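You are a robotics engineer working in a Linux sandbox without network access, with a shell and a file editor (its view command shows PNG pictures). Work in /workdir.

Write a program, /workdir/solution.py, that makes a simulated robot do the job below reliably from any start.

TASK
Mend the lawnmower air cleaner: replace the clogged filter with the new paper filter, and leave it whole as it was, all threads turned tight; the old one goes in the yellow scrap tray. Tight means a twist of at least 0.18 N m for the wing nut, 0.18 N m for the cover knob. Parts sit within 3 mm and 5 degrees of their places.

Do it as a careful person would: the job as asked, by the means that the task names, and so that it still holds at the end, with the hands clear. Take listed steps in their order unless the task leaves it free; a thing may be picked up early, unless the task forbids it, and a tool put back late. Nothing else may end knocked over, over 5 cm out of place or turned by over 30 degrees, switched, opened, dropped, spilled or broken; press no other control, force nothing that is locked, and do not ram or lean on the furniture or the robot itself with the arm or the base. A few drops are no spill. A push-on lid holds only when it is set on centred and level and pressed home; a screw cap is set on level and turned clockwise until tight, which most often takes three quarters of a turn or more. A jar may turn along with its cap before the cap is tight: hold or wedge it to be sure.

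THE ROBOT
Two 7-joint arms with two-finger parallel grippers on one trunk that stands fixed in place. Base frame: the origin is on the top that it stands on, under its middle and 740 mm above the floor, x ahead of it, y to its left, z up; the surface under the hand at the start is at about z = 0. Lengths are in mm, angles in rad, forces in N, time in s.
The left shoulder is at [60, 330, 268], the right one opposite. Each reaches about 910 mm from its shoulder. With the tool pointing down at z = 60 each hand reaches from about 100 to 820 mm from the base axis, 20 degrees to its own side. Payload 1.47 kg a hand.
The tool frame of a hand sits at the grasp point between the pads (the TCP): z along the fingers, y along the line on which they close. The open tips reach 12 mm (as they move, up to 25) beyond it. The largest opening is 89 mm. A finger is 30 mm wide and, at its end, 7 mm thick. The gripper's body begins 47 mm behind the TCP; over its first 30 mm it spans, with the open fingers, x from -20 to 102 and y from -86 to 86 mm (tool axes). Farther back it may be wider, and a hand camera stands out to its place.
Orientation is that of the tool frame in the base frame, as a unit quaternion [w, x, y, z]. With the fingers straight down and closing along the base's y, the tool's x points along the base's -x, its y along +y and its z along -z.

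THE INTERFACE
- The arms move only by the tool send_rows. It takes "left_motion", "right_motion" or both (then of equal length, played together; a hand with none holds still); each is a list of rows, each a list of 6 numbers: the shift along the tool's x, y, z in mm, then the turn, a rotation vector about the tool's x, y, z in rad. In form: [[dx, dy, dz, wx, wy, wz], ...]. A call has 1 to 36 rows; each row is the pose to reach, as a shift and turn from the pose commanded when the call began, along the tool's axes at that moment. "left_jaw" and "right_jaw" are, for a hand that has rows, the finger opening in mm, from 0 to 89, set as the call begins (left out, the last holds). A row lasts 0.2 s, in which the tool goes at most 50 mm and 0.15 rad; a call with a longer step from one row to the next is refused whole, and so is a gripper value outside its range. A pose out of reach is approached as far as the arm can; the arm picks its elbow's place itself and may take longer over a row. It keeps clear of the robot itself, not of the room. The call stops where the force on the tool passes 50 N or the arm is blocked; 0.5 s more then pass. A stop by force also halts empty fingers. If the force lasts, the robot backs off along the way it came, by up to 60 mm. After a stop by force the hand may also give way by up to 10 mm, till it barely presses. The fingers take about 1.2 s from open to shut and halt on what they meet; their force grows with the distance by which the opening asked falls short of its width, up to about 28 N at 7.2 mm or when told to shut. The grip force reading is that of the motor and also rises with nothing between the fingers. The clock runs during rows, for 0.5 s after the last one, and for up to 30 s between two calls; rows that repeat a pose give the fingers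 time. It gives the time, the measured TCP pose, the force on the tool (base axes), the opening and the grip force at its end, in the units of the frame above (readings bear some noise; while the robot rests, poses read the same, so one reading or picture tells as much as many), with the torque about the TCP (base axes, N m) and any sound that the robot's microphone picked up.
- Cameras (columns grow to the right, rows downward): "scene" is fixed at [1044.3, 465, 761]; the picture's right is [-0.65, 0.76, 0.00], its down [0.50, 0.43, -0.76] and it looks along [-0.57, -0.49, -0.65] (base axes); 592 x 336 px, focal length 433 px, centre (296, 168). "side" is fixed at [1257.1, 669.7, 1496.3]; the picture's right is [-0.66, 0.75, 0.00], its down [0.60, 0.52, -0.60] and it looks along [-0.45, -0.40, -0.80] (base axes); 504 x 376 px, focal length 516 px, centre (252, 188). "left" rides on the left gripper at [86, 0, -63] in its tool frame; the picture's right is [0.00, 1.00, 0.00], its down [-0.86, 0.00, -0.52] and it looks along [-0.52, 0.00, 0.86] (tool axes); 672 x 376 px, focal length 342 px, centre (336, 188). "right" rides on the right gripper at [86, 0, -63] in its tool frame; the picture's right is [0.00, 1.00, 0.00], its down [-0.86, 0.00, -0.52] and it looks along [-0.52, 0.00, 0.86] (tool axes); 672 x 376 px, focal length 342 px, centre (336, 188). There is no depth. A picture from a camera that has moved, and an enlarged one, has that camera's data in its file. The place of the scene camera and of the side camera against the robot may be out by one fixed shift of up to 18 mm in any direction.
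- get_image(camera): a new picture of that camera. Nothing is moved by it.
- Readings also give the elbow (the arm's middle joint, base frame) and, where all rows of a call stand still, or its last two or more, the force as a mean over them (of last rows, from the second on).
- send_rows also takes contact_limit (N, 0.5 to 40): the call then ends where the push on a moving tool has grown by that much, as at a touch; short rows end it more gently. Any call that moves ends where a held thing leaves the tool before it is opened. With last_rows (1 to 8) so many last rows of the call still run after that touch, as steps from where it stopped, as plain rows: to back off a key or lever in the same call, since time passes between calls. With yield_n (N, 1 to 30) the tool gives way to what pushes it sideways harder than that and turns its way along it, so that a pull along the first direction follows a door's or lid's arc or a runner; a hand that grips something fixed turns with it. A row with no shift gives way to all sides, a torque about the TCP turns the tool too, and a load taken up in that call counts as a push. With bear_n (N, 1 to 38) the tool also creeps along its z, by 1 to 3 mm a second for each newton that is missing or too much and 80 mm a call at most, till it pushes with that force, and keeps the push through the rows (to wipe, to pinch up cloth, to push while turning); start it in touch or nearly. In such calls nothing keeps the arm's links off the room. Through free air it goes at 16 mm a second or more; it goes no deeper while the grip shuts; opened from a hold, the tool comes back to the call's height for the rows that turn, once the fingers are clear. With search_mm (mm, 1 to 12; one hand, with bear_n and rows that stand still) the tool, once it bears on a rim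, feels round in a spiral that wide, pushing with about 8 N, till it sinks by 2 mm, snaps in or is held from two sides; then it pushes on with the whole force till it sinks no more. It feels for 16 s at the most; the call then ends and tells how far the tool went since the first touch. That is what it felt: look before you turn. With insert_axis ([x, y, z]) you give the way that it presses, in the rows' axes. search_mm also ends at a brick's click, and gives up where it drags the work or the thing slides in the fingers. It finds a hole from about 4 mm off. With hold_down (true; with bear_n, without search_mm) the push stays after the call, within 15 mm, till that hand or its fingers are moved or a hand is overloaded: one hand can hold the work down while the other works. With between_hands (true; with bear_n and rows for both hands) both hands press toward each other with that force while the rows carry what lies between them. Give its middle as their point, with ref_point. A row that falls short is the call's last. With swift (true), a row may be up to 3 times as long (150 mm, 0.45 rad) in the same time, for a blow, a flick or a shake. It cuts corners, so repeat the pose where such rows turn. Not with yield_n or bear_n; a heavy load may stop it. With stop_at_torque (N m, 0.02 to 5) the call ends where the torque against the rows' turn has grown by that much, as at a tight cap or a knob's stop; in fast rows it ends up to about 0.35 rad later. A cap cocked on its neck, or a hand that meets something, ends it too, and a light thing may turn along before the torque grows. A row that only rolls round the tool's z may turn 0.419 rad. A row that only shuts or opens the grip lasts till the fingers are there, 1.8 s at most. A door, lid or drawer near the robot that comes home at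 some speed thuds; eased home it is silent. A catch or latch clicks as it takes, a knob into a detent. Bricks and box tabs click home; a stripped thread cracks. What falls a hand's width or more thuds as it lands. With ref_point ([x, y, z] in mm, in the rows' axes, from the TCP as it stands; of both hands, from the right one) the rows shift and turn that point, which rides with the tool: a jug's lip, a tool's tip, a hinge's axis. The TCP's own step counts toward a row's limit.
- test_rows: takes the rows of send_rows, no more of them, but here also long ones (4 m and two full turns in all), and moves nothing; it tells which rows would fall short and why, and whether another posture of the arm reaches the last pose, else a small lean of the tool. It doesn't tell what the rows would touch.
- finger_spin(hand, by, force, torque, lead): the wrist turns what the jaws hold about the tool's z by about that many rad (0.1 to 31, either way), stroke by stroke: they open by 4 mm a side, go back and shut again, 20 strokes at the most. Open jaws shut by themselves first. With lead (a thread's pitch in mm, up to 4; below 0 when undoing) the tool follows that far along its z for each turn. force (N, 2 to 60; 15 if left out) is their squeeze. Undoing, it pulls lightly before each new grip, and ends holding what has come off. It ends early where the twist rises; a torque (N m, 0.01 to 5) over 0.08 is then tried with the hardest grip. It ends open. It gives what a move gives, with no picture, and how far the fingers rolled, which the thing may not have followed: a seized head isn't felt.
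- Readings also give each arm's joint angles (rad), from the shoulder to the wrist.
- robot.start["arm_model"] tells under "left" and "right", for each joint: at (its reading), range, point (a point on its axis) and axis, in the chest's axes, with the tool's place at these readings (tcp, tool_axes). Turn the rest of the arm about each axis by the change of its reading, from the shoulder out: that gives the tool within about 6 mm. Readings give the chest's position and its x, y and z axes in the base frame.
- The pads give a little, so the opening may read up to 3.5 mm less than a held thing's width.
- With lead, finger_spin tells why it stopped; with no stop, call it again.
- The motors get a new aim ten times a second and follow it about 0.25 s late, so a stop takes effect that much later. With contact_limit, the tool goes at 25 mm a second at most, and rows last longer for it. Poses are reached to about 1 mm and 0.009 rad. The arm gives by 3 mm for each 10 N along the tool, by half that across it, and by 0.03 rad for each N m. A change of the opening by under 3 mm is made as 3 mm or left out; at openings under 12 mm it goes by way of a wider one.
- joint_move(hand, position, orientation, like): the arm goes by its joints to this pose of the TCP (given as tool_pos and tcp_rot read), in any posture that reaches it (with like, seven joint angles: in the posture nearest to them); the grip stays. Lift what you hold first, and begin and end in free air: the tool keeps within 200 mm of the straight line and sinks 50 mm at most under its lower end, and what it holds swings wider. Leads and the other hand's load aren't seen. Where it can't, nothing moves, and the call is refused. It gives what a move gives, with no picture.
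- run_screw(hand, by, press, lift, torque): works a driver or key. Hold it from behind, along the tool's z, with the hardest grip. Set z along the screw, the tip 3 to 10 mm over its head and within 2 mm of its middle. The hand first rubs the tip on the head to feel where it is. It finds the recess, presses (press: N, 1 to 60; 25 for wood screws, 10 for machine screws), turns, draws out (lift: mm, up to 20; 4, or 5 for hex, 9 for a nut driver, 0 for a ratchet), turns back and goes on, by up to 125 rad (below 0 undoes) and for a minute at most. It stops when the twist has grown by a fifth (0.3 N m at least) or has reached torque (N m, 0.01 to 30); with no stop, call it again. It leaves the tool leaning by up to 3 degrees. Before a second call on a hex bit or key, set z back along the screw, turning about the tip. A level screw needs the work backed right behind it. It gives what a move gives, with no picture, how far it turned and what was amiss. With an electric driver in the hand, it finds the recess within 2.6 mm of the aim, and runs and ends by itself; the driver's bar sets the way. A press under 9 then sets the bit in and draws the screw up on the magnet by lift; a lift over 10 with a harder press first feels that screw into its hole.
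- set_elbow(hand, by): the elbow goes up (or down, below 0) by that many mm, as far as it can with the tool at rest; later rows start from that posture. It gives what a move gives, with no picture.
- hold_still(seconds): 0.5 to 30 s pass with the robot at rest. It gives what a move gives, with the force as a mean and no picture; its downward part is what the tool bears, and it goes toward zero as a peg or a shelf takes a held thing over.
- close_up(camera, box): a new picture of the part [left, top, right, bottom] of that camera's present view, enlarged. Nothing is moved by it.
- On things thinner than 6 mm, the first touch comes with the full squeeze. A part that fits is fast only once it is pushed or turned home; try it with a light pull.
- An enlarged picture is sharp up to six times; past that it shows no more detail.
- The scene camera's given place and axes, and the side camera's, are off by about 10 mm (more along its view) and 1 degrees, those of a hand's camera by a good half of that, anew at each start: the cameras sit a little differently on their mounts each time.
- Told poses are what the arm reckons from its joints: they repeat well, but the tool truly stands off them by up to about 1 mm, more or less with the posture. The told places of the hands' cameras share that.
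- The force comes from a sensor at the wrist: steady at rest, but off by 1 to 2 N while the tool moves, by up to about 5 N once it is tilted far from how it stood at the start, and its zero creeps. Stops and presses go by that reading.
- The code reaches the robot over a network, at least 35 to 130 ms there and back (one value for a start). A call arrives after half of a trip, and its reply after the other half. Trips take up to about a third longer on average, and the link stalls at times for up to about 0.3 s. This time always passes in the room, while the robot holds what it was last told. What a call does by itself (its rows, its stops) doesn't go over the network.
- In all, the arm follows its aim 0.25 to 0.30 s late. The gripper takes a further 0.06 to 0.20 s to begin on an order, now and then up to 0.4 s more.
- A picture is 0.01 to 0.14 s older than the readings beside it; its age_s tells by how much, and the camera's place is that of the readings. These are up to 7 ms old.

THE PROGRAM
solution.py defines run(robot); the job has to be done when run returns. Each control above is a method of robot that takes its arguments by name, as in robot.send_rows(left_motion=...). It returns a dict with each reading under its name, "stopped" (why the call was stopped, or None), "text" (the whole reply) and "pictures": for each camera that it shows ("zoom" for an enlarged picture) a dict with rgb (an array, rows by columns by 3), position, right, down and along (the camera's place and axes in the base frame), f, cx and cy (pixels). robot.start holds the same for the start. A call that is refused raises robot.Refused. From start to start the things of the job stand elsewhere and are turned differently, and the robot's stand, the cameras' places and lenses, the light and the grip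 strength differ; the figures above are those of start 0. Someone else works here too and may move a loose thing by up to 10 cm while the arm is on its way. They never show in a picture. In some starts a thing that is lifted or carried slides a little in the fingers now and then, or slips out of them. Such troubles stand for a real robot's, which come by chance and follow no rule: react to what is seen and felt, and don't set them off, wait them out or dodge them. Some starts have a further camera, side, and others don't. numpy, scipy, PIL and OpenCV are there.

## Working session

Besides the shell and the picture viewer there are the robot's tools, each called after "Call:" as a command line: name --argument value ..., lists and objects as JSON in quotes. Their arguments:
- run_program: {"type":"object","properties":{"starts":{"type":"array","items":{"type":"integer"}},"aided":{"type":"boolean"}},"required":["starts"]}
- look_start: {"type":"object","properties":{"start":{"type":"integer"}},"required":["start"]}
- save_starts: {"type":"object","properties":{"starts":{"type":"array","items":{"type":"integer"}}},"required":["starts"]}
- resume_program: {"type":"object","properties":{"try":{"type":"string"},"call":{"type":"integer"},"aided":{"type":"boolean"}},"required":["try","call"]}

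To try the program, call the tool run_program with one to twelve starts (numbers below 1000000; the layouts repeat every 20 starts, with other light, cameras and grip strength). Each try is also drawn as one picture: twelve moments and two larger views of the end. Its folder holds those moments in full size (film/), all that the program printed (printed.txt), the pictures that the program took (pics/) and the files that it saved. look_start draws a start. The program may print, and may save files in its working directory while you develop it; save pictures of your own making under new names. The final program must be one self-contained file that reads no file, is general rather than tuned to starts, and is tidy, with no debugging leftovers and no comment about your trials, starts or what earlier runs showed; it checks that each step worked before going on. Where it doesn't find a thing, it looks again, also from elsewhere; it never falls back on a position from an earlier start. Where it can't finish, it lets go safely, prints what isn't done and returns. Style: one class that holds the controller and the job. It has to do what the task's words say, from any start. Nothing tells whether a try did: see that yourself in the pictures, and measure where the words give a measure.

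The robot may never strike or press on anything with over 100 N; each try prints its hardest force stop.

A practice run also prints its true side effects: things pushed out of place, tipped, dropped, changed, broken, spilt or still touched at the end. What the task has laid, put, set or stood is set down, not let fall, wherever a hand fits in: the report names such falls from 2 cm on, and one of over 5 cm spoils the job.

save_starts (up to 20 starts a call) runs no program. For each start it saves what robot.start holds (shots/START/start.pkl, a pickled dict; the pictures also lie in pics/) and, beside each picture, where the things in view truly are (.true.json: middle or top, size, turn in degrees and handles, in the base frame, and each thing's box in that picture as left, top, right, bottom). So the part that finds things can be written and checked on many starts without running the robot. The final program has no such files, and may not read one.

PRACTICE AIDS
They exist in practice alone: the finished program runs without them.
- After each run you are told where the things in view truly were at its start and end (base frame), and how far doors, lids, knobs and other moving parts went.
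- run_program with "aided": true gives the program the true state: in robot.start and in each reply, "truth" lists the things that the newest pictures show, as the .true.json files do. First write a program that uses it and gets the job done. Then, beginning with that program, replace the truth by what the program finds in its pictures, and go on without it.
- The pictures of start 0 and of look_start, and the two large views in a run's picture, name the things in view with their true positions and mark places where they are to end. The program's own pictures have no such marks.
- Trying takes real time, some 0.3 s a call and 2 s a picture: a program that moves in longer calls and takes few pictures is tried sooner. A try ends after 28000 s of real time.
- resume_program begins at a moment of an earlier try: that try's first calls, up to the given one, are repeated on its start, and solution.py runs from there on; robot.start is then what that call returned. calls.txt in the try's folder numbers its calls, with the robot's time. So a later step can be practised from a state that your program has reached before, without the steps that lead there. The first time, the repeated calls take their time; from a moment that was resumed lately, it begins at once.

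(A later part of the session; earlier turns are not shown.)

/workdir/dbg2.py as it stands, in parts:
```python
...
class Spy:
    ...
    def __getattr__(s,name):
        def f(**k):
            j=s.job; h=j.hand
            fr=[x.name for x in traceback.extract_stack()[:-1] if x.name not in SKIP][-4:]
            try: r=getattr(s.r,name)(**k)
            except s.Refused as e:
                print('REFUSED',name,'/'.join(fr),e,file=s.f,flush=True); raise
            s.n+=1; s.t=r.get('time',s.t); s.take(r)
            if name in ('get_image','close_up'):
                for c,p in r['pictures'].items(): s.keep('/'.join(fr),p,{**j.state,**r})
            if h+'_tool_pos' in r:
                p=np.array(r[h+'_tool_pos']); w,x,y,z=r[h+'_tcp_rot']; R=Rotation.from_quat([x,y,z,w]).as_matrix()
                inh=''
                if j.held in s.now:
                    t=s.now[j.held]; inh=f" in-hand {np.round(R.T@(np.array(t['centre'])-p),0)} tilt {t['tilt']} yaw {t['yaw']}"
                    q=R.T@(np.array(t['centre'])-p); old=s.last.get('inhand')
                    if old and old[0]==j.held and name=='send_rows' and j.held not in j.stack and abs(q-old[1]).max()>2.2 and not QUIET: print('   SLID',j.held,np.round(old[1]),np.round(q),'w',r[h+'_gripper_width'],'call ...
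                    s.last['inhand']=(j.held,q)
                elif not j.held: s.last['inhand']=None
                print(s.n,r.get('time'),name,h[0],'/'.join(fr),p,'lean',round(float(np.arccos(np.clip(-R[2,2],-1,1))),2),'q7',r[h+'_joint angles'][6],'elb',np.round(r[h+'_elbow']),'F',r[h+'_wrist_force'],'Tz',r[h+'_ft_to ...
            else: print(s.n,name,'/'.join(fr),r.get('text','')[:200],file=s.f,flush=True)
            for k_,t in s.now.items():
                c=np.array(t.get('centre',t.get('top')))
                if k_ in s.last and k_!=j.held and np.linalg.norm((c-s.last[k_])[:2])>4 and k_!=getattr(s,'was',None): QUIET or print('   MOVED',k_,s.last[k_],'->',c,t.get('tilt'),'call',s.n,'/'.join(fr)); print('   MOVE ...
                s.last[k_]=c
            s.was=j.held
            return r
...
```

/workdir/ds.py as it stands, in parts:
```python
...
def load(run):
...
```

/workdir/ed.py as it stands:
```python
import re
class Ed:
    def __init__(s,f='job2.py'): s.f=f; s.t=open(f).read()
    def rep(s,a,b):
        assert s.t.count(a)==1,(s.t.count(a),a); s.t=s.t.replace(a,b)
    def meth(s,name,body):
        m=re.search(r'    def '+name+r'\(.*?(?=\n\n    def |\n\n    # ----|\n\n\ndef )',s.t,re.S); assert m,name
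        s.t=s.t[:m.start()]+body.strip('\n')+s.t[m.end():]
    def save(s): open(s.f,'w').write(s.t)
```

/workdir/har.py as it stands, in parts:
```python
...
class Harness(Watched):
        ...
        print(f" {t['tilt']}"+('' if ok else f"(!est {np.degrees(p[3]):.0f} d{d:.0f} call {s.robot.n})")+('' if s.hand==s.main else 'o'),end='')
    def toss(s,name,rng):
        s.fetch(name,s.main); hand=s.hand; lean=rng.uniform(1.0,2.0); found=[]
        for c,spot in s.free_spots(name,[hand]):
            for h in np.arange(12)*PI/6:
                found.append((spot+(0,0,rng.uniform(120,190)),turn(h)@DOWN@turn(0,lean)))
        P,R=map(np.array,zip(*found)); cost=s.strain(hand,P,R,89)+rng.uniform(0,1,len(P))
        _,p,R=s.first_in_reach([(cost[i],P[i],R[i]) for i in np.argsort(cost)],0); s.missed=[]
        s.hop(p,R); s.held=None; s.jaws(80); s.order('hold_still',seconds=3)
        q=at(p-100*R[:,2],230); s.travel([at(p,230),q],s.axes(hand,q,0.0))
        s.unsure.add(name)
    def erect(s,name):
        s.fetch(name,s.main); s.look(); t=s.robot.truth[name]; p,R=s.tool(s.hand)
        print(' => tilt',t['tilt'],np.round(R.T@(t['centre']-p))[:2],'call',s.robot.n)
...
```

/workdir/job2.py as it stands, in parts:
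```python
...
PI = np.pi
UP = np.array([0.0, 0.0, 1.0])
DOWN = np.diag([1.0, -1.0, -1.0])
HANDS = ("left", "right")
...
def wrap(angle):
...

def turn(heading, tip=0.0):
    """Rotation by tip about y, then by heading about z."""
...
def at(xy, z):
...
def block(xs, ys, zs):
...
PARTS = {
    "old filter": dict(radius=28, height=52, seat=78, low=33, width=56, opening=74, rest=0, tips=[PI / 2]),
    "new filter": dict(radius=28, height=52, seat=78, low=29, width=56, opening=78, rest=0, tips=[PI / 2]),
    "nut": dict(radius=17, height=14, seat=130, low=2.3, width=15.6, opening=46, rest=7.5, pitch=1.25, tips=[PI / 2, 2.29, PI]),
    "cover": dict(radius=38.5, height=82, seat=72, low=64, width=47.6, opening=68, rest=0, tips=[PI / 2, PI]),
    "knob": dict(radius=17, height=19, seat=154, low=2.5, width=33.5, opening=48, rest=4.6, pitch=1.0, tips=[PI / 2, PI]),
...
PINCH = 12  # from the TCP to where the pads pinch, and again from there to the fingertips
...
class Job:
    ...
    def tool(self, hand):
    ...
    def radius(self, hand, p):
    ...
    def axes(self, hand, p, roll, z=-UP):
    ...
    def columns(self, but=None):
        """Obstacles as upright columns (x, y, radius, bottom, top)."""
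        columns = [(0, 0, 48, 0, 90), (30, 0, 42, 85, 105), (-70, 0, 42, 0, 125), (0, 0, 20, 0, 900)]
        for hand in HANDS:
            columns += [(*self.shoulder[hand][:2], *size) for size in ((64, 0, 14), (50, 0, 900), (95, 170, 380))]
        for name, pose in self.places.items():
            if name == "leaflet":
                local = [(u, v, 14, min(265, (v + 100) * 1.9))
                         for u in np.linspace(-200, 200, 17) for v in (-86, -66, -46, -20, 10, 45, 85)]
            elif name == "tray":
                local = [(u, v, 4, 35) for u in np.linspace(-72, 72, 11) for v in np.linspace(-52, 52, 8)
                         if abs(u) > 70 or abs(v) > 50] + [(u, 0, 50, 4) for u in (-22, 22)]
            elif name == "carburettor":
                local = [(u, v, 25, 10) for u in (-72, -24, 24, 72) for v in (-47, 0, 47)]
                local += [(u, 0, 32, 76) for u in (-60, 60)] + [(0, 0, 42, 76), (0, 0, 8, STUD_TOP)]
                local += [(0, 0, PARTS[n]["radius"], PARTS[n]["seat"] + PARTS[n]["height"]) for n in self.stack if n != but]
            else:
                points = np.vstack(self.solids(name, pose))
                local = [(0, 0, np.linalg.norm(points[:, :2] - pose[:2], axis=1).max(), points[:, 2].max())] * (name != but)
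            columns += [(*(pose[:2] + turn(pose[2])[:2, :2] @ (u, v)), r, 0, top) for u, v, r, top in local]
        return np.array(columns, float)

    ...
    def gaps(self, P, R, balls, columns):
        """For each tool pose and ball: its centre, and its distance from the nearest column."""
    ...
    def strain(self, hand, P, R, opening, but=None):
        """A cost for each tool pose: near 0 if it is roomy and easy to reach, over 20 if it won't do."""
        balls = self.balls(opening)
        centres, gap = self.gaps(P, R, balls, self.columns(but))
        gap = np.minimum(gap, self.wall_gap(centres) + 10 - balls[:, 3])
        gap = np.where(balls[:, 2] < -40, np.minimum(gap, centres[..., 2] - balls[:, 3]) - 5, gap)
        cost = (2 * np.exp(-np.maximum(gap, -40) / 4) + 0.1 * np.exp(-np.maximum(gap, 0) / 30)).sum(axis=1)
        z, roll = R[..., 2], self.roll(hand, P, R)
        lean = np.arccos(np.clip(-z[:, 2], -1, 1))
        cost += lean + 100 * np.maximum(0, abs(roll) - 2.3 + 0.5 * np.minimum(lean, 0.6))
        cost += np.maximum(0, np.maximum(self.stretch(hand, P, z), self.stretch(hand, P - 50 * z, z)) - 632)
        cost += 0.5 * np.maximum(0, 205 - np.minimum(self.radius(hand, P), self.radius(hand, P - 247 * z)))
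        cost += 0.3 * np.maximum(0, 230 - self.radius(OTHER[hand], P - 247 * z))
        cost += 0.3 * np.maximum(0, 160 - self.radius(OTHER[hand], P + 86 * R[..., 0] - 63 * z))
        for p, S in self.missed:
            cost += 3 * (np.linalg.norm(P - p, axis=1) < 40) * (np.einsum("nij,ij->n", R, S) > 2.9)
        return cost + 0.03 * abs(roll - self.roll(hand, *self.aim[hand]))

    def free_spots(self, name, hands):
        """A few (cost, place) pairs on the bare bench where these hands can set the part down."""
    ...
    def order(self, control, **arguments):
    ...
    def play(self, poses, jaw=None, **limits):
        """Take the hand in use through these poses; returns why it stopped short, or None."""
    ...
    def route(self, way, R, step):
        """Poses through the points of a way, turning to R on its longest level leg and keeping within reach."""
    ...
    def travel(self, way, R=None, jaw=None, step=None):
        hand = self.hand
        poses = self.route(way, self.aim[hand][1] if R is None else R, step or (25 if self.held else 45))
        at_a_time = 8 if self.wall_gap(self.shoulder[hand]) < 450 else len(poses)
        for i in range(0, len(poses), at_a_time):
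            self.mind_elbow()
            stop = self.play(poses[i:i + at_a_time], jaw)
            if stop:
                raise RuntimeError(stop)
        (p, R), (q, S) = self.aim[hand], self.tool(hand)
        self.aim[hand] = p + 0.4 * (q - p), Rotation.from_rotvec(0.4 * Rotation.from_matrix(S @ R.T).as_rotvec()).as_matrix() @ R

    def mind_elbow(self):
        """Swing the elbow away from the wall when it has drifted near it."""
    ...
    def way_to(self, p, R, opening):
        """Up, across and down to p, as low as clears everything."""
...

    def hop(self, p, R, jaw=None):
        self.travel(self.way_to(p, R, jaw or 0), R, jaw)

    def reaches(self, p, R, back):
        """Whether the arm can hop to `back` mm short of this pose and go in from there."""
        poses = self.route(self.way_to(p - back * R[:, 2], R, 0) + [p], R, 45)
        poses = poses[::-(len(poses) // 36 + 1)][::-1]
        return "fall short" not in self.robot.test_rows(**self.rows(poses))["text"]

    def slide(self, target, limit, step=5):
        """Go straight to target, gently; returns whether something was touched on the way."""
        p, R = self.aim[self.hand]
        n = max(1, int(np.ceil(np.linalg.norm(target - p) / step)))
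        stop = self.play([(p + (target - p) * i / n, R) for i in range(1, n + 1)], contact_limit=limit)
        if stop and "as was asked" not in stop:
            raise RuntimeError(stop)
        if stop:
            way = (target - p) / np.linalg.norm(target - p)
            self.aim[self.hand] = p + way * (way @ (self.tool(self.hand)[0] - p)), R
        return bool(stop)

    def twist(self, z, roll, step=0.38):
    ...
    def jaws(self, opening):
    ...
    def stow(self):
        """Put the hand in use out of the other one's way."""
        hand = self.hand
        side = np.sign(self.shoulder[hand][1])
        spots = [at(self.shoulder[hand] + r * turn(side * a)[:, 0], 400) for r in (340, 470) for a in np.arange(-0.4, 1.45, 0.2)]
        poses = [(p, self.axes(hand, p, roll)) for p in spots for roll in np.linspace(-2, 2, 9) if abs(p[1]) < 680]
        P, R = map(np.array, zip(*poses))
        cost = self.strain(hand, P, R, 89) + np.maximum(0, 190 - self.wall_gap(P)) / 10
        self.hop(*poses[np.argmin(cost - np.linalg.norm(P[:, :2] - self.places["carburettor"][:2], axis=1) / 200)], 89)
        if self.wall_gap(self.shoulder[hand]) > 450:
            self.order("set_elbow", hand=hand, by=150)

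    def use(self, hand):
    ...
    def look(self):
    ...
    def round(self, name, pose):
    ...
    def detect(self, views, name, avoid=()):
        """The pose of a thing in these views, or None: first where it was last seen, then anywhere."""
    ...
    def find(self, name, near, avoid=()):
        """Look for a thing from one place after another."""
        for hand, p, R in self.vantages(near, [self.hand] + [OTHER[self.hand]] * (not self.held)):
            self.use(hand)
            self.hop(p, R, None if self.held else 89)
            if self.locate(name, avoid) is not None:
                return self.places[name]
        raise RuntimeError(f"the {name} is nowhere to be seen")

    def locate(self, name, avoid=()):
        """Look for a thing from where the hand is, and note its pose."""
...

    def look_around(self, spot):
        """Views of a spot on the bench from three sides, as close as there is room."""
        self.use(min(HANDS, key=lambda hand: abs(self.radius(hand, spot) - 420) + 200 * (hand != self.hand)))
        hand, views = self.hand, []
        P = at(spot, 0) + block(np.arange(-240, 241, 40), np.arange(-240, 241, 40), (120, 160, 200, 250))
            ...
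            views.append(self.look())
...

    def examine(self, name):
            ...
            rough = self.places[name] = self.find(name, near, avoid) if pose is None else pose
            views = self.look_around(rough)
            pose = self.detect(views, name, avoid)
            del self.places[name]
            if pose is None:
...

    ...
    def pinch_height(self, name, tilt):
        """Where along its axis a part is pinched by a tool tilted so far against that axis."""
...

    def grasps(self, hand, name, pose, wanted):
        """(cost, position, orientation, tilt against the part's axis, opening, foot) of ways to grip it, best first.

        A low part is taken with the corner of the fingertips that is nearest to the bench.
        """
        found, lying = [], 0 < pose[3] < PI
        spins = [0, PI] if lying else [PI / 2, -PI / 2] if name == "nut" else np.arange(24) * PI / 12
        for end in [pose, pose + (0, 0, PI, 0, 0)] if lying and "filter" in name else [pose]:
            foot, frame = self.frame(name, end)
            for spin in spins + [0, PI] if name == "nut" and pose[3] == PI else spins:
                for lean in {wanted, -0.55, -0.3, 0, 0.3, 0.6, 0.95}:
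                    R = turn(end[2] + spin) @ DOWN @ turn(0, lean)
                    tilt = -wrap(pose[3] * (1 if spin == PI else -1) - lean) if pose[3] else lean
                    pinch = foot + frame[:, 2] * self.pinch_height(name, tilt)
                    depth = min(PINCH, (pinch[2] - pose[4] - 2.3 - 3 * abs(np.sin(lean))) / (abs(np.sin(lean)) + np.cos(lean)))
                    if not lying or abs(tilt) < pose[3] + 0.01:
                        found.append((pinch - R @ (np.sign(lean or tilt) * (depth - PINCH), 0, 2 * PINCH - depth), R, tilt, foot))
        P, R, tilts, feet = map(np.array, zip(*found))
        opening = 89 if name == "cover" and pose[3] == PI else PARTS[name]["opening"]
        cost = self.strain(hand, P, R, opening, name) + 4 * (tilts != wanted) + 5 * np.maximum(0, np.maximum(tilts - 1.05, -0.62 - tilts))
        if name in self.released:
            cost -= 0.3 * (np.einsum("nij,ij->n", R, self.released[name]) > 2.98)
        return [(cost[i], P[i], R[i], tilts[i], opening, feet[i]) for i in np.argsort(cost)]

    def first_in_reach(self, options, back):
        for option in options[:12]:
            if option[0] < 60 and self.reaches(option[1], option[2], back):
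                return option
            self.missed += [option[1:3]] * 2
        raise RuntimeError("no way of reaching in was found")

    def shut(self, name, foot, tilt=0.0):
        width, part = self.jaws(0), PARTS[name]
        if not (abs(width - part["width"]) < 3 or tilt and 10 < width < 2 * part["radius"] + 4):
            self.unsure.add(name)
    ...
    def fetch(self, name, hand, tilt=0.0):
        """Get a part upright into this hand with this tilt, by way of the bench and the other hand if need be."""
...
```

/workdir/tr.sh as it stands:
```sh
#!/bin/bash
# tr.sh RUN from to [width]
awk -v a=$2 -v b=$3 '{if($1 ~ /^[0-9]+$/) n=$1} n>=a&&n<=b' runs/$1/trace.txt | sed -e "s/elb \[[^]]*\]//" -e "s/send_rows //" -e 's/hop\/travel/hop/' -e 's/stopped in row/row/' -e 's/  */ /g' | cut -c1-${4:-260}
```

View /workdir/v.png

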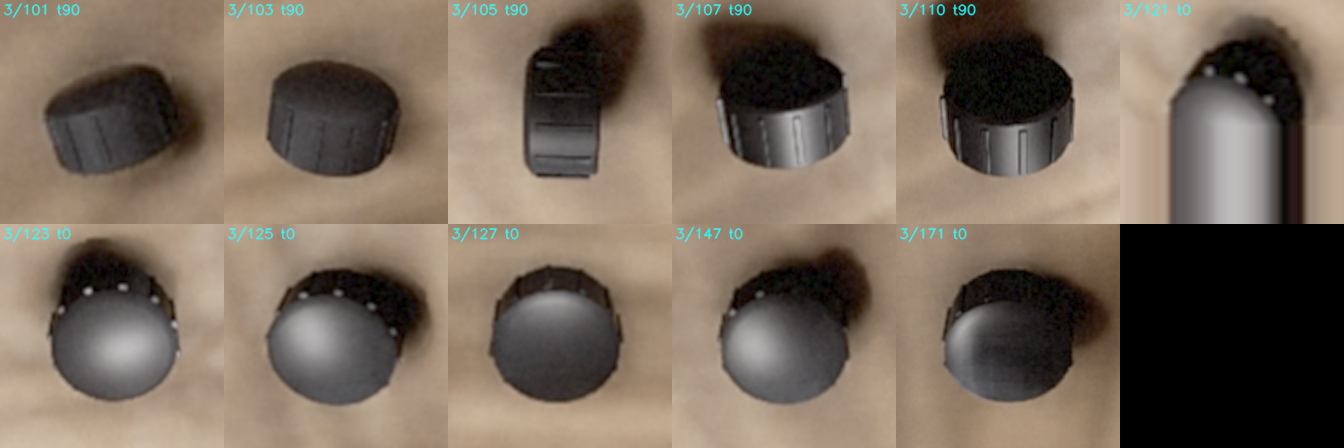

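```bash
cd /workdir && cp job2.py job2_d.py && cat > p4.py <<'EOF'
from ed import Ed
e=Ed()
e.rep('((64, 0, 14), (50, 0, 900), (95, 170, 380))','((64, 0, 14), (56, 0, 900), (95, 170, 380))')
e.rep('''        cost += 0.5 * np.maximum(0, 205 - np.minimum(self.radius(hand, P), self.radius(hand, P - 247 * z)))
''','''        cost += 0.5 * np.maximum(0, 200 - self.radius(hand, P - 247 * z))
        outward = (self.radius(hand, P) - self.radius(hand, P - 100 * z)) / 100
        cost += 4 * np.maximum(0, outward - 0.35) * (self.radius(hand, P) < 680)  # the wrist may flip over
''')
e.rep('''        cost = (2 * np.exp(''','''        cost = (2 * np.exp(''')
e.rep('''            if stop:
                raise RuntimeError(stop)
        (p, R), (q, S) = self.aim[hand], self.tool(hand)
''','''            if stop:
                if "out of reach" in stop:
                    self.go_home()
                raise RuntimeError(stop)
        (p, R), (q, S) = self.aim[hand], self.tool(hand)
''')
e.meth('hop','''
    def hop(self, p, R, jaw=None):
        self.mind_wrist()
        if self.aim[self.hand][1][2, 2] > -0.88 and not self.reaches(p, R, 0):
            self.go_home()
        self.travel(self.way_to(p, R, jaw or 0), R, jaw)

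    def mind_wrist(self):
        twist, bend = self.state[self.hand + "_joint angles"][4:6]
        if abs(twist) > 1.9 or bend < 0:
            self.go_home()

    def go_home(self):
        """Rise, and take the arm by its joints to a plain posture over the middle of the bench."""
        hand = self.hand
        (p, R), home = self.aim[hand], at(self.shoulder[hand][:2] * (0, 0.5) + (350, 0), 380)
        self.play(self.route([at(p, max(p[2], 330))], R, 30))
        x, y, z, w = Rotation.from_matrix(self.axes(hand, home, 0.0)).as_quat()
        self.order("joint_move", hand=hand, position=home.tolist(), orientation=[w, x, y, z], like=self.robot.start[hand + "_joint angles"])
        self.aim[hand] = self.tool(hand)
''')
e.rep('''        self.hop(*poses[np.argmin(cost - np.linalg.norm(P[:, :2] - self.places["carburettor"][:2], axis=1) / 200)], 89)
''','''        cost -= (np.linalg.norm(P[:, :2] - self.places["carburettor"][:2], axis=1) + self.radius(hand, P)) / 200
        self.hop(*poses[np.argmin(cost)], 89)
''')
e.rep('''            self.use(hand)
            self.hop(p, R, None if self.held else 89)
            if self.locate(name, avoid) is not None:
                return self.places[name]
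''','''            self.use(hand)
            self.mind_wrist()
            if self.reaches(p, R, 0):
                self.hop(p, R, None if self.held else 89)
                if self.locate(name, avoid) is not None:
                    return self.places[name]
''')
e.meth('look_around','''
    def look_around(self, name):
        """Views of a loose part from three sides, as close as there is room."""
        target = at(self.places[name], self.places[name][4] + PARTS[name]["height"] / 2)
        self.use(min(HANDS, key=lambda hand: abs(self.radius(hand, target) - 420) + 200 * (hand != self.hand)))
        heading, slope, z = block(np.arange(24) * PI / 12, (0.3, 0.6, 0.95), (120, 160, 210, 270)).T
        R = np.array([turn(h) @ DOWN for h in heading])
        cameras = target + (slope[:, None] * R[..., 0] + UP) * (z + 63 - target[2])[:, None]
        P = cameras - R @ (86, 0, -63)
        cost = self.strain(self.hand, P, R, 89) + z / 100 + 2 * abs(slope - 0.6) + 5 * (z < target[2] + 100)
        for part in (0.25, 0.45, 0.7):
            sight = self.gaps(target + part * (cameras - target), R, np.array([[0, 0, 0, 0.0]]), self.columns(name))[1]
            cost += np.clip(15 - sight[:, 0], 0, 30) / 6
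        views = []
        for _ in range(3):
            _, p, S = self.first_in_reach([(cost[i], P[i], R[i]) for i in np.argsort(cost)], 0)
            self.hop(p, S, 89)
            views.append(self.look())
            cost += 1.5 * (1 + R[..., 0] @ S[:, 0]) ** 2
        return views
''')
e.rep('''            views = self.look_around(rough)
            pose = self.detect(views, name, avoid)
''','''            pose = self.detect(self.look_around(name), name, avoid)
''')
e.meth('grasps','''
    def grasps(self, hand, name, pose, wanted):
        """(cost, position, orientation, tilt against the part's axis, opening, foot) of ways to grip it, best first.

        A low part is taken with the corner of the fingertips that is nearest to the bench.
        """
        found, tip = [], pose[3]
        opening = 89 if name == "cover" and tip == PI else PARTS[name]["opening"]
        spins = np.arange(24) * PI / 12 if name != "nut" else np.arange(4) * PI / 2 if tip else [PI / 2, -PI / 2]
        tilts = {wanted, *(-wrap(side * tip - lean) if tip else lean for side in (-1, 1) for lean in (-0.55, -0.3, 0, 0.3, 0.6, 0.95))}
        for end in [pose, pose + (0, 0, PI, 0, 0)] if tip and "filter" in name else [pose]:
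            foot, frame = self.frame(name, end)
            for tilt in (tilt for tilt in tilts if not tip or abs(tilt) < tip + 0.01):
                pinch = foot + frame[:, 2] * self.pinch_height(name, tilt)
                for R in (frame @ turn(spin) @ DOWN @ turn(0, tilt) for spin in spins):
                    x, y, z = R[2].round(6)
                    depth = min(PINCH, (pinch[2] - pose[4] - 2.3 - 3 * abs(x) - abs(y) * (opening / 2 + 7)) / (abs(x) + abs(z) + 1e-6))
                    if z < -0.55 and depth > 1.5 + 6 * abs(y):
                        found.append((pinch - R @ (np.sign(x or tilt) * (depth - PINCH), 0, 2 * PINCH - depth), R, tilt, foot))
        P, R, tilts, feet = map(np.array, zip(*found))
        cost = self.strain(hand, P, R, opening, name) + 4 * (tilts != wanted) + 3 * abs(R[:, 2, 1])
        cost += 5 * np.maximum(0, np.maximum(tilts - 1.05, -0.62 - tilts))
        if name in self.released:
            cost -= 0.3 * (np.einsum("nij,ij->n", R, self.released[name]) > 2.98)
        return [(cost[i], P[i], R[i], tilts[i], opening, feet[i]) for i in np.argsort(cost)]
''')
e.meth('first_in_reach','''
    def first_in_reach(self, options, back):
        """The first of these (cost, position, orientation, ...) that the arm can get to from `back` mm short of it."""
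        self.mind_wrist()
        for option in options[:30]:
            if option[0] < 60 and self.reaches(option[1], option[2], back):
                return option
            self.missed.append(option[1:3])
        raise RuntimeError("no way of reaching in was found")
''')
e.save()
EOF
python p4.py && python o_grasp.py 2>&1 | sed 's/np.float64//g; s/array//g' | grep -v "place" | cut -c1-110 | sed -n '3,8p;11,12p;17,18p;23,24p'
python - <<'EOF'
s=open('/workdir/har.py').read()
a=s.index("    def toss("); b=s.index("    def erect(")
s=s[:a]+'''    def toss(s,name,rng):
        flip=rng.random()<(0.6 if name=='knob' else 0.3)
        s.fetch(name,s.main,0.6 if flip else 0.0); hand=s.hand; lean=-rng.uniform(1.5,1.7) if flip else rng.uniform(1.1,1.5); found=[]
        for c,spot in s.free_spots(name,[hand]):
            for h in np.arange(12)*PI/6:
                found.append((spot+(0,0,rng.uniform(220,240)),turn(h)@DOWN@turn(0,lean)))
        P,R=map(np.array,zip(*found)); cost=s.strain(hand,P,R,89)+rng.uniform(0,1,len(P))+np.maximum(0,260-np.linalg.norm((P-247*R[...,2])[:,:2]-s.places['carburettor'][:2],axis=1))/20
        _,p,R=s.first_in_reach([(cost[i],P[i],R[i]) for i in np.argsort(cost)],0); s.missed=[]
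        s.hop(p,R); s.held=None; s.jaws(80); s.order('hold_still',seconds=3)
        s.go_home(); q=at(p,240); s.hop(q,s.axes(hand,q,0.0))
        s.unsure.add(name)
'''+s[b:]
open('/workdir/har.py','w').write(s)
s=open('/workdir/dbg2.py').read()
s=s.replace("('time','left_','right_','chest','left j','right j','stopped')","('time','left_','right_','chest','left j','right j','stopped','hardest','stops so')").replace("'q7',r[h+'_joint angles'][6]","'q',np.round(r[h+'_joint angles'][4:],1)")
open('/workdir/dbg2.py','w').write(s)
EOF
cat job2.py dbg2.py har.py > solution.py
```

```text
nut 0 0.3 [((0.4), 0.0, 0.0), ((2.6), 0.0, 0.0), ((4.6), 0.3, 0.3)] [ 0.  0. 26.]
nut 0 3.0 [((0.3), 0.0, 0.0), ((1.7), 0.0, 0.0), ((4.6), 0.3, 0.3)] [ 0.  0. 26.]
nut 1.57 0.3 [((5.0), -0.55, 1.02), ((5.8), -0.3, 1.27), ((7.0), 0.0, 1.57)] [ 3.  1. 31.]
nut 1.57 3.0 [((6.6), 0.95, -0.62), ((7.1), 0.6, -0.97), ((7.9), 0.3, -1.27)] [-12.   2.  28.]
nut 2.29 0.3 [((8.5), -0.55, 1.74), ((9.4), -0.3, 1.99), ((10.6), 0.0, 2.29)] [ 3.  1. 31.]
nut 2.29 3.0 [((10.7), 0.6, -1.69), ((11.5), 0.3, -1.99), ((12.7), -0.0, -2.29)] [-4.  1. 31.]
knob 0 0.3 [((0.3), 0.0, 0.0), ((0.3), 0.0, 0.0), ((0.3), 0.0, 0.0)] [ 0.  0. 26.]
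knob 0 3.0 [((0.3), 0.0, 0.0), ((0.3), 0.0, 0.0), ((0.3), 0.0, 0.0)] [ 0.  0. 26.]
cover 0 0.3 [((0.1), 0.0, 0.0), ((0.1), 0.0, 0.0), ((0.1), 0.0, 0.0)] [ 0.  0. 88.]
cover 0 3.0 [((0.1), 0.0, 0.0), ((0.1), 0.0, 0.0), ((0.1), 0.0, 0.0)] [ 0.  0. 88.]
new filter 0 0.3 [((0.2), 0.0, 0.0), ((0.2), 0.0, 0.0), ((0.2), 0.0, 0.0)] [ 0.  0. 53.]
new filter 0 3.0 [((0.2), 0.0, 0.0), ((0.2), 0.0, 0.0), ((0.2), 0.0, 0.0)] [ 0.  0. 53.]
```

```bash
cd /workdir && sed -i 's/depth > 1.5 + 6 \* abs(y)/depth > 0.5 + 10 * abs(y)/' job2.py && cat job2.py dbg2.py har.py > solution.py
```

```text
(no output)
```

Call:
run_program --starts '[9,3]' --aided true

```text
start 9: the program ran to its end; ended at 684 s after 515 calls; force stops 0; side effects: none; picture: runs/030_start9/film.png
truly, at the start (base frame, mm): mower carburettor middle [248.0, -37.0, 84.0], turned -100.0 degrees; paper filter middle [359.0, -242.0, 26.0], turned 120.0 degrees; air filter cover middle [248.0, -37.0, 113.0], turned -100.0 degrees; cover knob middle [248.0, -37.0, 163.0], turned -100.0 degrees; yellow scrap tray top [358.0, 170.0, 4.0], turned -90.0 degrees; leaflet middle [555.0, -86.0, 133.0], turned -92.0 degrees; yellow scrap tray middle [358.0, 170.0, 18.0], turned -90.0 degrees
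truly, at the end (base frame, mm): mower carburettor middle [248.0, -37.0, 84.0], turned -100.0 degrees; paper filter middle [359.0, -242.0, 26.0], turned 120.0 degrees; air filter cover middle [447.0, 173.0, 39.0], turned -1.0 degrees; wing nut middle [248.0, -37.0, 137.0], turned -100.0 degrees; cover knob middle [382.0, -108.0, 10.0], turned 5.0 degrees; clogged filter middle [248.0, -37.0, 104.0], turned -100.0 degrees; yellow scrap tray top [354.0, 170.0, 4.0], turned -91.0 degrees; yellow scrap tray middle [354.0, 170.0, 18.0], turned -91.0 degrees; leaflet middle [555.0, -87.0, 133.0], turned -92.0 degrees
knob: 0 => tilt 0 [-0.  0.] call 89
knob:  at call 145 erect/fetch/examine/examine/look_around/first_in_reach Trouble: no way of reaching in was found.
 180  at call 212 erect/fetch/examine/examine/look_around/first_in_reach Trouble: no way of reaching in was found.
 90  at call 281 erect/fetch/examine/examine/look_around/first_in_reach Trouble: no way of reaching in was found.
 180(!est 0 d1 call 292) => tilt 180 [2. 0.] call 300
cover:  at call 434 erect/fetch/examine/examine/find Trouble: the cover is nowhere to be seen.
  at call 493 erect/fetch/examine/examine/find Trouble: the cover is nowhere to be seen.
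 90  at call 509 erect/fetch/pick/first_in_reach Trouble: no way of reaching in was found.
  at call 512 erect/fetch/pick/first_in_reach Trouble: no way of reaching in was found.
  at call 514 erect/fetch/pick/first_in_reach Trouble: no way of reaching in was found.
  at call 515 erect/fetch/pick/first_in_reach Trouble: no way of reaching in was found.
CRASH 515 RuntimeError('no way of reaching in was found') [('run', 1288), ('run', 1281), ('attempt', 1238), ('attempt', 1151)]
main left calls 515 sim 683.7 cpu 67

start 3: the program ran to its end; ended at 2337 s after 1408 calls; force stops 0; side effects: none; picture: runs/030_start3/film.png
truly, at the start (base frame, mm): mower carburettor middle [427.0, 38.0, 84.0], turned -110.0 degrees; paper filter middle [487.0, -269.0, 26.0], turned -158.0 degrees; air filter cover middle [427.0, 38.0, 113.0], turned -110.0 degrees; cover knob middle [427.0, 38.0, 163.0], turned -110.0 degrees; yellow scrap tray top [458.0, 270.0, 4.0], turned -90.0 degrees; yellow scrap tray middle [458.0, 270.0, 18.0], turned -90.0 degrees; pliers middle [148.0, 250.0, 8.0], turned -92.0 degrees
truly, at the end (base frame, mm): mower carburettor middle [427.0, 38.0, 84.0], turned -110.0 degrees; paper filter middle [487.0, -269.0, 26.0], turned -158.0 degrees; air filter cover middle [230.0, 10.0, 41.0], turned -69.0 degrees; cover knob middle [291.0, 110.0, 10.0], turned -29.0 degrees; clogged filter middle [427.0, 38.0, 104.0], turned -110.0 degrees; yellow scrap tray top [458.0, 270.0, 4.0], turned -90.0 degrees
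knob:  at call 103 erect/fetch/examine/examine/look_around/first_in_reach Trouble: no way of reaching in was found.
 0(!est 180 d1 call 114) 90 180 90 0 => tilt 0 [0. 0.] call 233
knob: 0 0o => tilt 0 [-0.  0.] call 314
cover: 0 => tilt 0 [0. 0.] call 365
cover:  at call 421 erect/fetch/examine/examine/look_around/first_in_reach Trouble: no way of reaching in was found.
 0 => tilt 0 [-1. -0.] call 440
nut:  at call 602 erect/fetch/examine/examine/find Trouble: the nut is nowhere to be seen.
  at call 788 erect/fetch/examine/examine Trouble: the nut could not be made out.
  at call 984 erect/fetch/examine/examine/find Trouble: the nut is nowhere to be seen.
  at call 1150 erect/fetch/examine/examine Trouble: the nut could not be made out.
  at call 1201 erect/fetch/examine/examine/look_around/first_in_reach Trouble: no way of reaching in was found.
  at call 1408 erect/fetch/examine/examine/find Trouble: the nut is nowhere to be seen.
CRASH 1408 RuntimeError('the nut is nowhere to be seen') [('run', 1288), ('run', 1281), ('attempt', 1238), ('attempt', 1151)]
main right calls 1408 sim 2333.6 cpu 625
```

```bash
cd /workdir; ./tr.sh 030_start9 104 120 250 | cut -c1-250; grep -c test_rows runs/030_start9/trace.txt; grep test_rows runs/030_start9/trace.txt runs/030_start3/trace.txt | grep -v "every row" | sed 's/.*reaches//' | sed 's/[0-9.]\+/N/g' | cut -c1-130 | sort | uniq -c | sort -rn | head
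```

```text
104 238.8 l toss/jaws [ 380.6 -110. 220.5] lean 1.26 q [ 1.5 1.6 -2.3] F [-1.4, -1.2, -0.6] Tz 0.1 w 79.7 None ['heard: thud']
105 242.4 hold_still l toss [ 380.6 -110. 220.5] lean 1.26 q [ 1.5 1.6 -2.3] F [-1.3, -1.3, -0.5] Tz 0.09 w 79.7 None 
106 244.0 l toss/go_home [ 379.9 -110.1 330.5] lean 1.26 q [ 1.4 1.5 -2.1] F [-1.4, -1.3, -0.5] Tz 0.09 w 79.7 None 
107 246.6 joint_move l toss/go_home [349.6 165.9 380.1] lean 0.0 q [ 0.6 1.8 -0.7] F [0.3, -0.2, -0.2] Tz 0.0 w 79.7 None 
108 249.8 l toss/hop [ 379.9 -111. 239.9] lean 0.0 q [ 0.9 1.5 -0.6] F [0.2, -0.3, 0.0] Tz 0.0 w 79.7 None 
STEP erect ('knob',)
109 get_image examine/examine/locate/look taken
 NOTE knob 0.48 0.37 d[-1.8 1.3] h0/-141.0 tip0.0 z0 | 0.48 0.37 d[-1.8 1.3] h-0/-141.0 tip0.0 z0 | 0.48 0.35 d[-1.2 0.4] h-0/-141.0 tip3.1 z0 | 0.47 0.35 d[-1.3 0.4] h-0/-141.0 tip3.1 z0 | 0.44 0.17 d[-1.4 0.9] h95/-141.0 tip1.6 z0 | 0.44 0.18 d[-1.
110 test_rows examine/look_around/first_in_reach/reaches every row is in reach
111 252.8 l examine/look_around/hop [406.3 -89.6 119.6] lean 0.0 q [ 1.1 1.3 -0.6] F [0.1, -0.3, 0.2] Tz 0.0 w 88.8 None 
112 get_image examine/examine/look_around/look taken
113 test_rows examine/look_around/first_in_reach/reaches every row is in reach
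114 257.4 l examine/look_around/hop [375.4 -77.4 120.3] lean 0.01 q [ 0.7 1.1 -2.7] F [0.0, -0.4, 0.2] Tz -0.01 w 88.8 None 
115 get_image examine/examine/look_around/look taken
116 test_rows examine/look_around/first_in_reach/reaches left hand would fall short: row 25, 26, 27, 28, 29, 30, 31, 32, 33, 34 (row 25: joint 3, 7 at its end (1 is at the shoulder); short by 1.0 mm and 2.304 rad; another posture of the arm reaches t
117 test_rows examine/look_around/first_in_reach/reaches left hand would fall short: row 24, 25, 26, 27, 28, 29, 30, 31, 32, 33, 34, 35 (row 24: joint 3, 7 at its end (1 is at the shoulder); short by 1.0 mm and 2.339 rad; another posture of the arm r
118 test_rows examine/look_around/first_in_reach/reaches left hand would fall short: row 26, 27, 28, 29, 30, 31, 32, 33, 34, 35 (row 26: joint 3, 7 at its end (1 is at the shoulder); short by 2.0 mm and 2.339 rad; another posture of the arm reaches t
119 test_rows examine/look_around/first_in_reach/reaches left hand would fall short: row 13, 14, 15, 16, 17, 18 (row 13: joint 3, 7 at its end (1 is at the shoulder); short by 3.0 mm and 2.217 rad; another posture of the arm reaches the last pose)
120 test_rows examine/look_around/first_in_reach/reaches left hand would fall short: row 25, 26, 27, 28, 29, 30, 31, 32 (row 25: joint 3, 7 at its end (1 is at the shoulder); short by 2.0 mm and 2.304 rad; another posture of the arm reaches the last 
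211
    376  the last pose)
     11  the last
      6  the las
      4  the last 
      3  the last pos
      3  
      3 
      2  the last po
      2  right hand would fall short: row N, N, N, N, N, N, N, N, N, N, N, N, N, N (row N: joint N at its end (N is at the shoulder); shor
      1  the last pose
```

```bash
cd /workdir && grep -n "toss" runs/030_start3/trace.txt | tail -9 | cut -c1-260; python - <<'EOF'
from ds import *
d=load('030_start3')
seen=[(e['n'],e['truth']['nut']['centre'],e['truth']['nut']['tilt']) for e in d if 'nut' in e['now'] and e['n']>470]
print(seen[:4],seen[-3:],len(seen))
EOF
```

```text
577:501 837.8 send_rows r toss/fetch/pick/travel [ 530.5 -111.1   70.7] lean 0.0 q [ 0.8  1.  -1.6] elb [ 140. -128.  472.] F [0.5, 0.0, 0.2] Tz -0.01 w 45.9 None   
578:502 841.5 send_rows r toss/fetch/pick/slide [ 530.2 -111.6   26. ] lean 0.0 q [ 0.9  0.9 -1.7] elb [ 153. -116.  453.] F [0.4, -0.1, 0.0] Tz -0.01 w 45.9 None   
581:505 test_rows toss/first_in_reach/reaches every row is in reach
582:506 849.6 send_rows r toss/hop/travel [ 470.2 -149.7  221.6] lean 1.34 q [ 1.2  1.2 -2.4] elb [ 139. -421.  540.] F [0.4, -0.5, 0.5] Tz -0.11 w 15.9 nut  in-hand [ 1. -0. 19.] tilt 77 yaw -91.0  
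583:507 851.3 send_rows r toss/jaws [ 470.2 -149.5  222.4] lean 1.34 q [ 1.2  1.2 -2.4] elb [ 139. -421.  540.] F [0.4, -0.6, 0.8] Tz -0.11 w 80.5 None   ['heard: thud']
584:508 855.0 hold_still r toss [ 470.2 -149.5  222.4] lean 1.34 q [ 1.2  1.2 -2.4] elb [ 139. -421.  540.] F [0.4, -0.6, 0.7] Tz -0.11 w 79.9 None   
585:509 856.7 send_rows r toss/go_home [ 470.1 -149.7  329.9] lean 1.34 q [ 1.4  1.8 -2.2] elb [ 100. -272.  557.] F [0.5, -0.5, 0.6] Tz -0.09 w 80.5 None   
586:510 859.3 joint_move r toss/go_home [ 349.7 -164.7  380.2] lean 0.0 q [ 0.6  1.8 -0.7] elb [ -45. -150.  481.] F [0.5, -0.2, 0.1] Tz -0.02 w 80.5 None   
587:511 861.8 send_rows r toss/hop/travel [ 469.6 -149.6  239.5] lean 0.0 q [ 0.7  1.4 -0.6] elb [  44. -137.  494.] F [0.4, -0.4, 0.3] Tz -0.02 w 80.5 None   
[(497, [530.0, -111.0, 7.0], 0), (500, [530.0, -111.0, 7.0], 0), (512, [472.0, -21.0, 18.0], 131), (514, [472.0, -21.0, 18.0], 131)] [(1382, [472.0, -21.0, 18.0], 131), (1385, [472.0, -21.0, 18.0], 131), (1388, [472.0, -21.0, 18.0], 131)] 92
```

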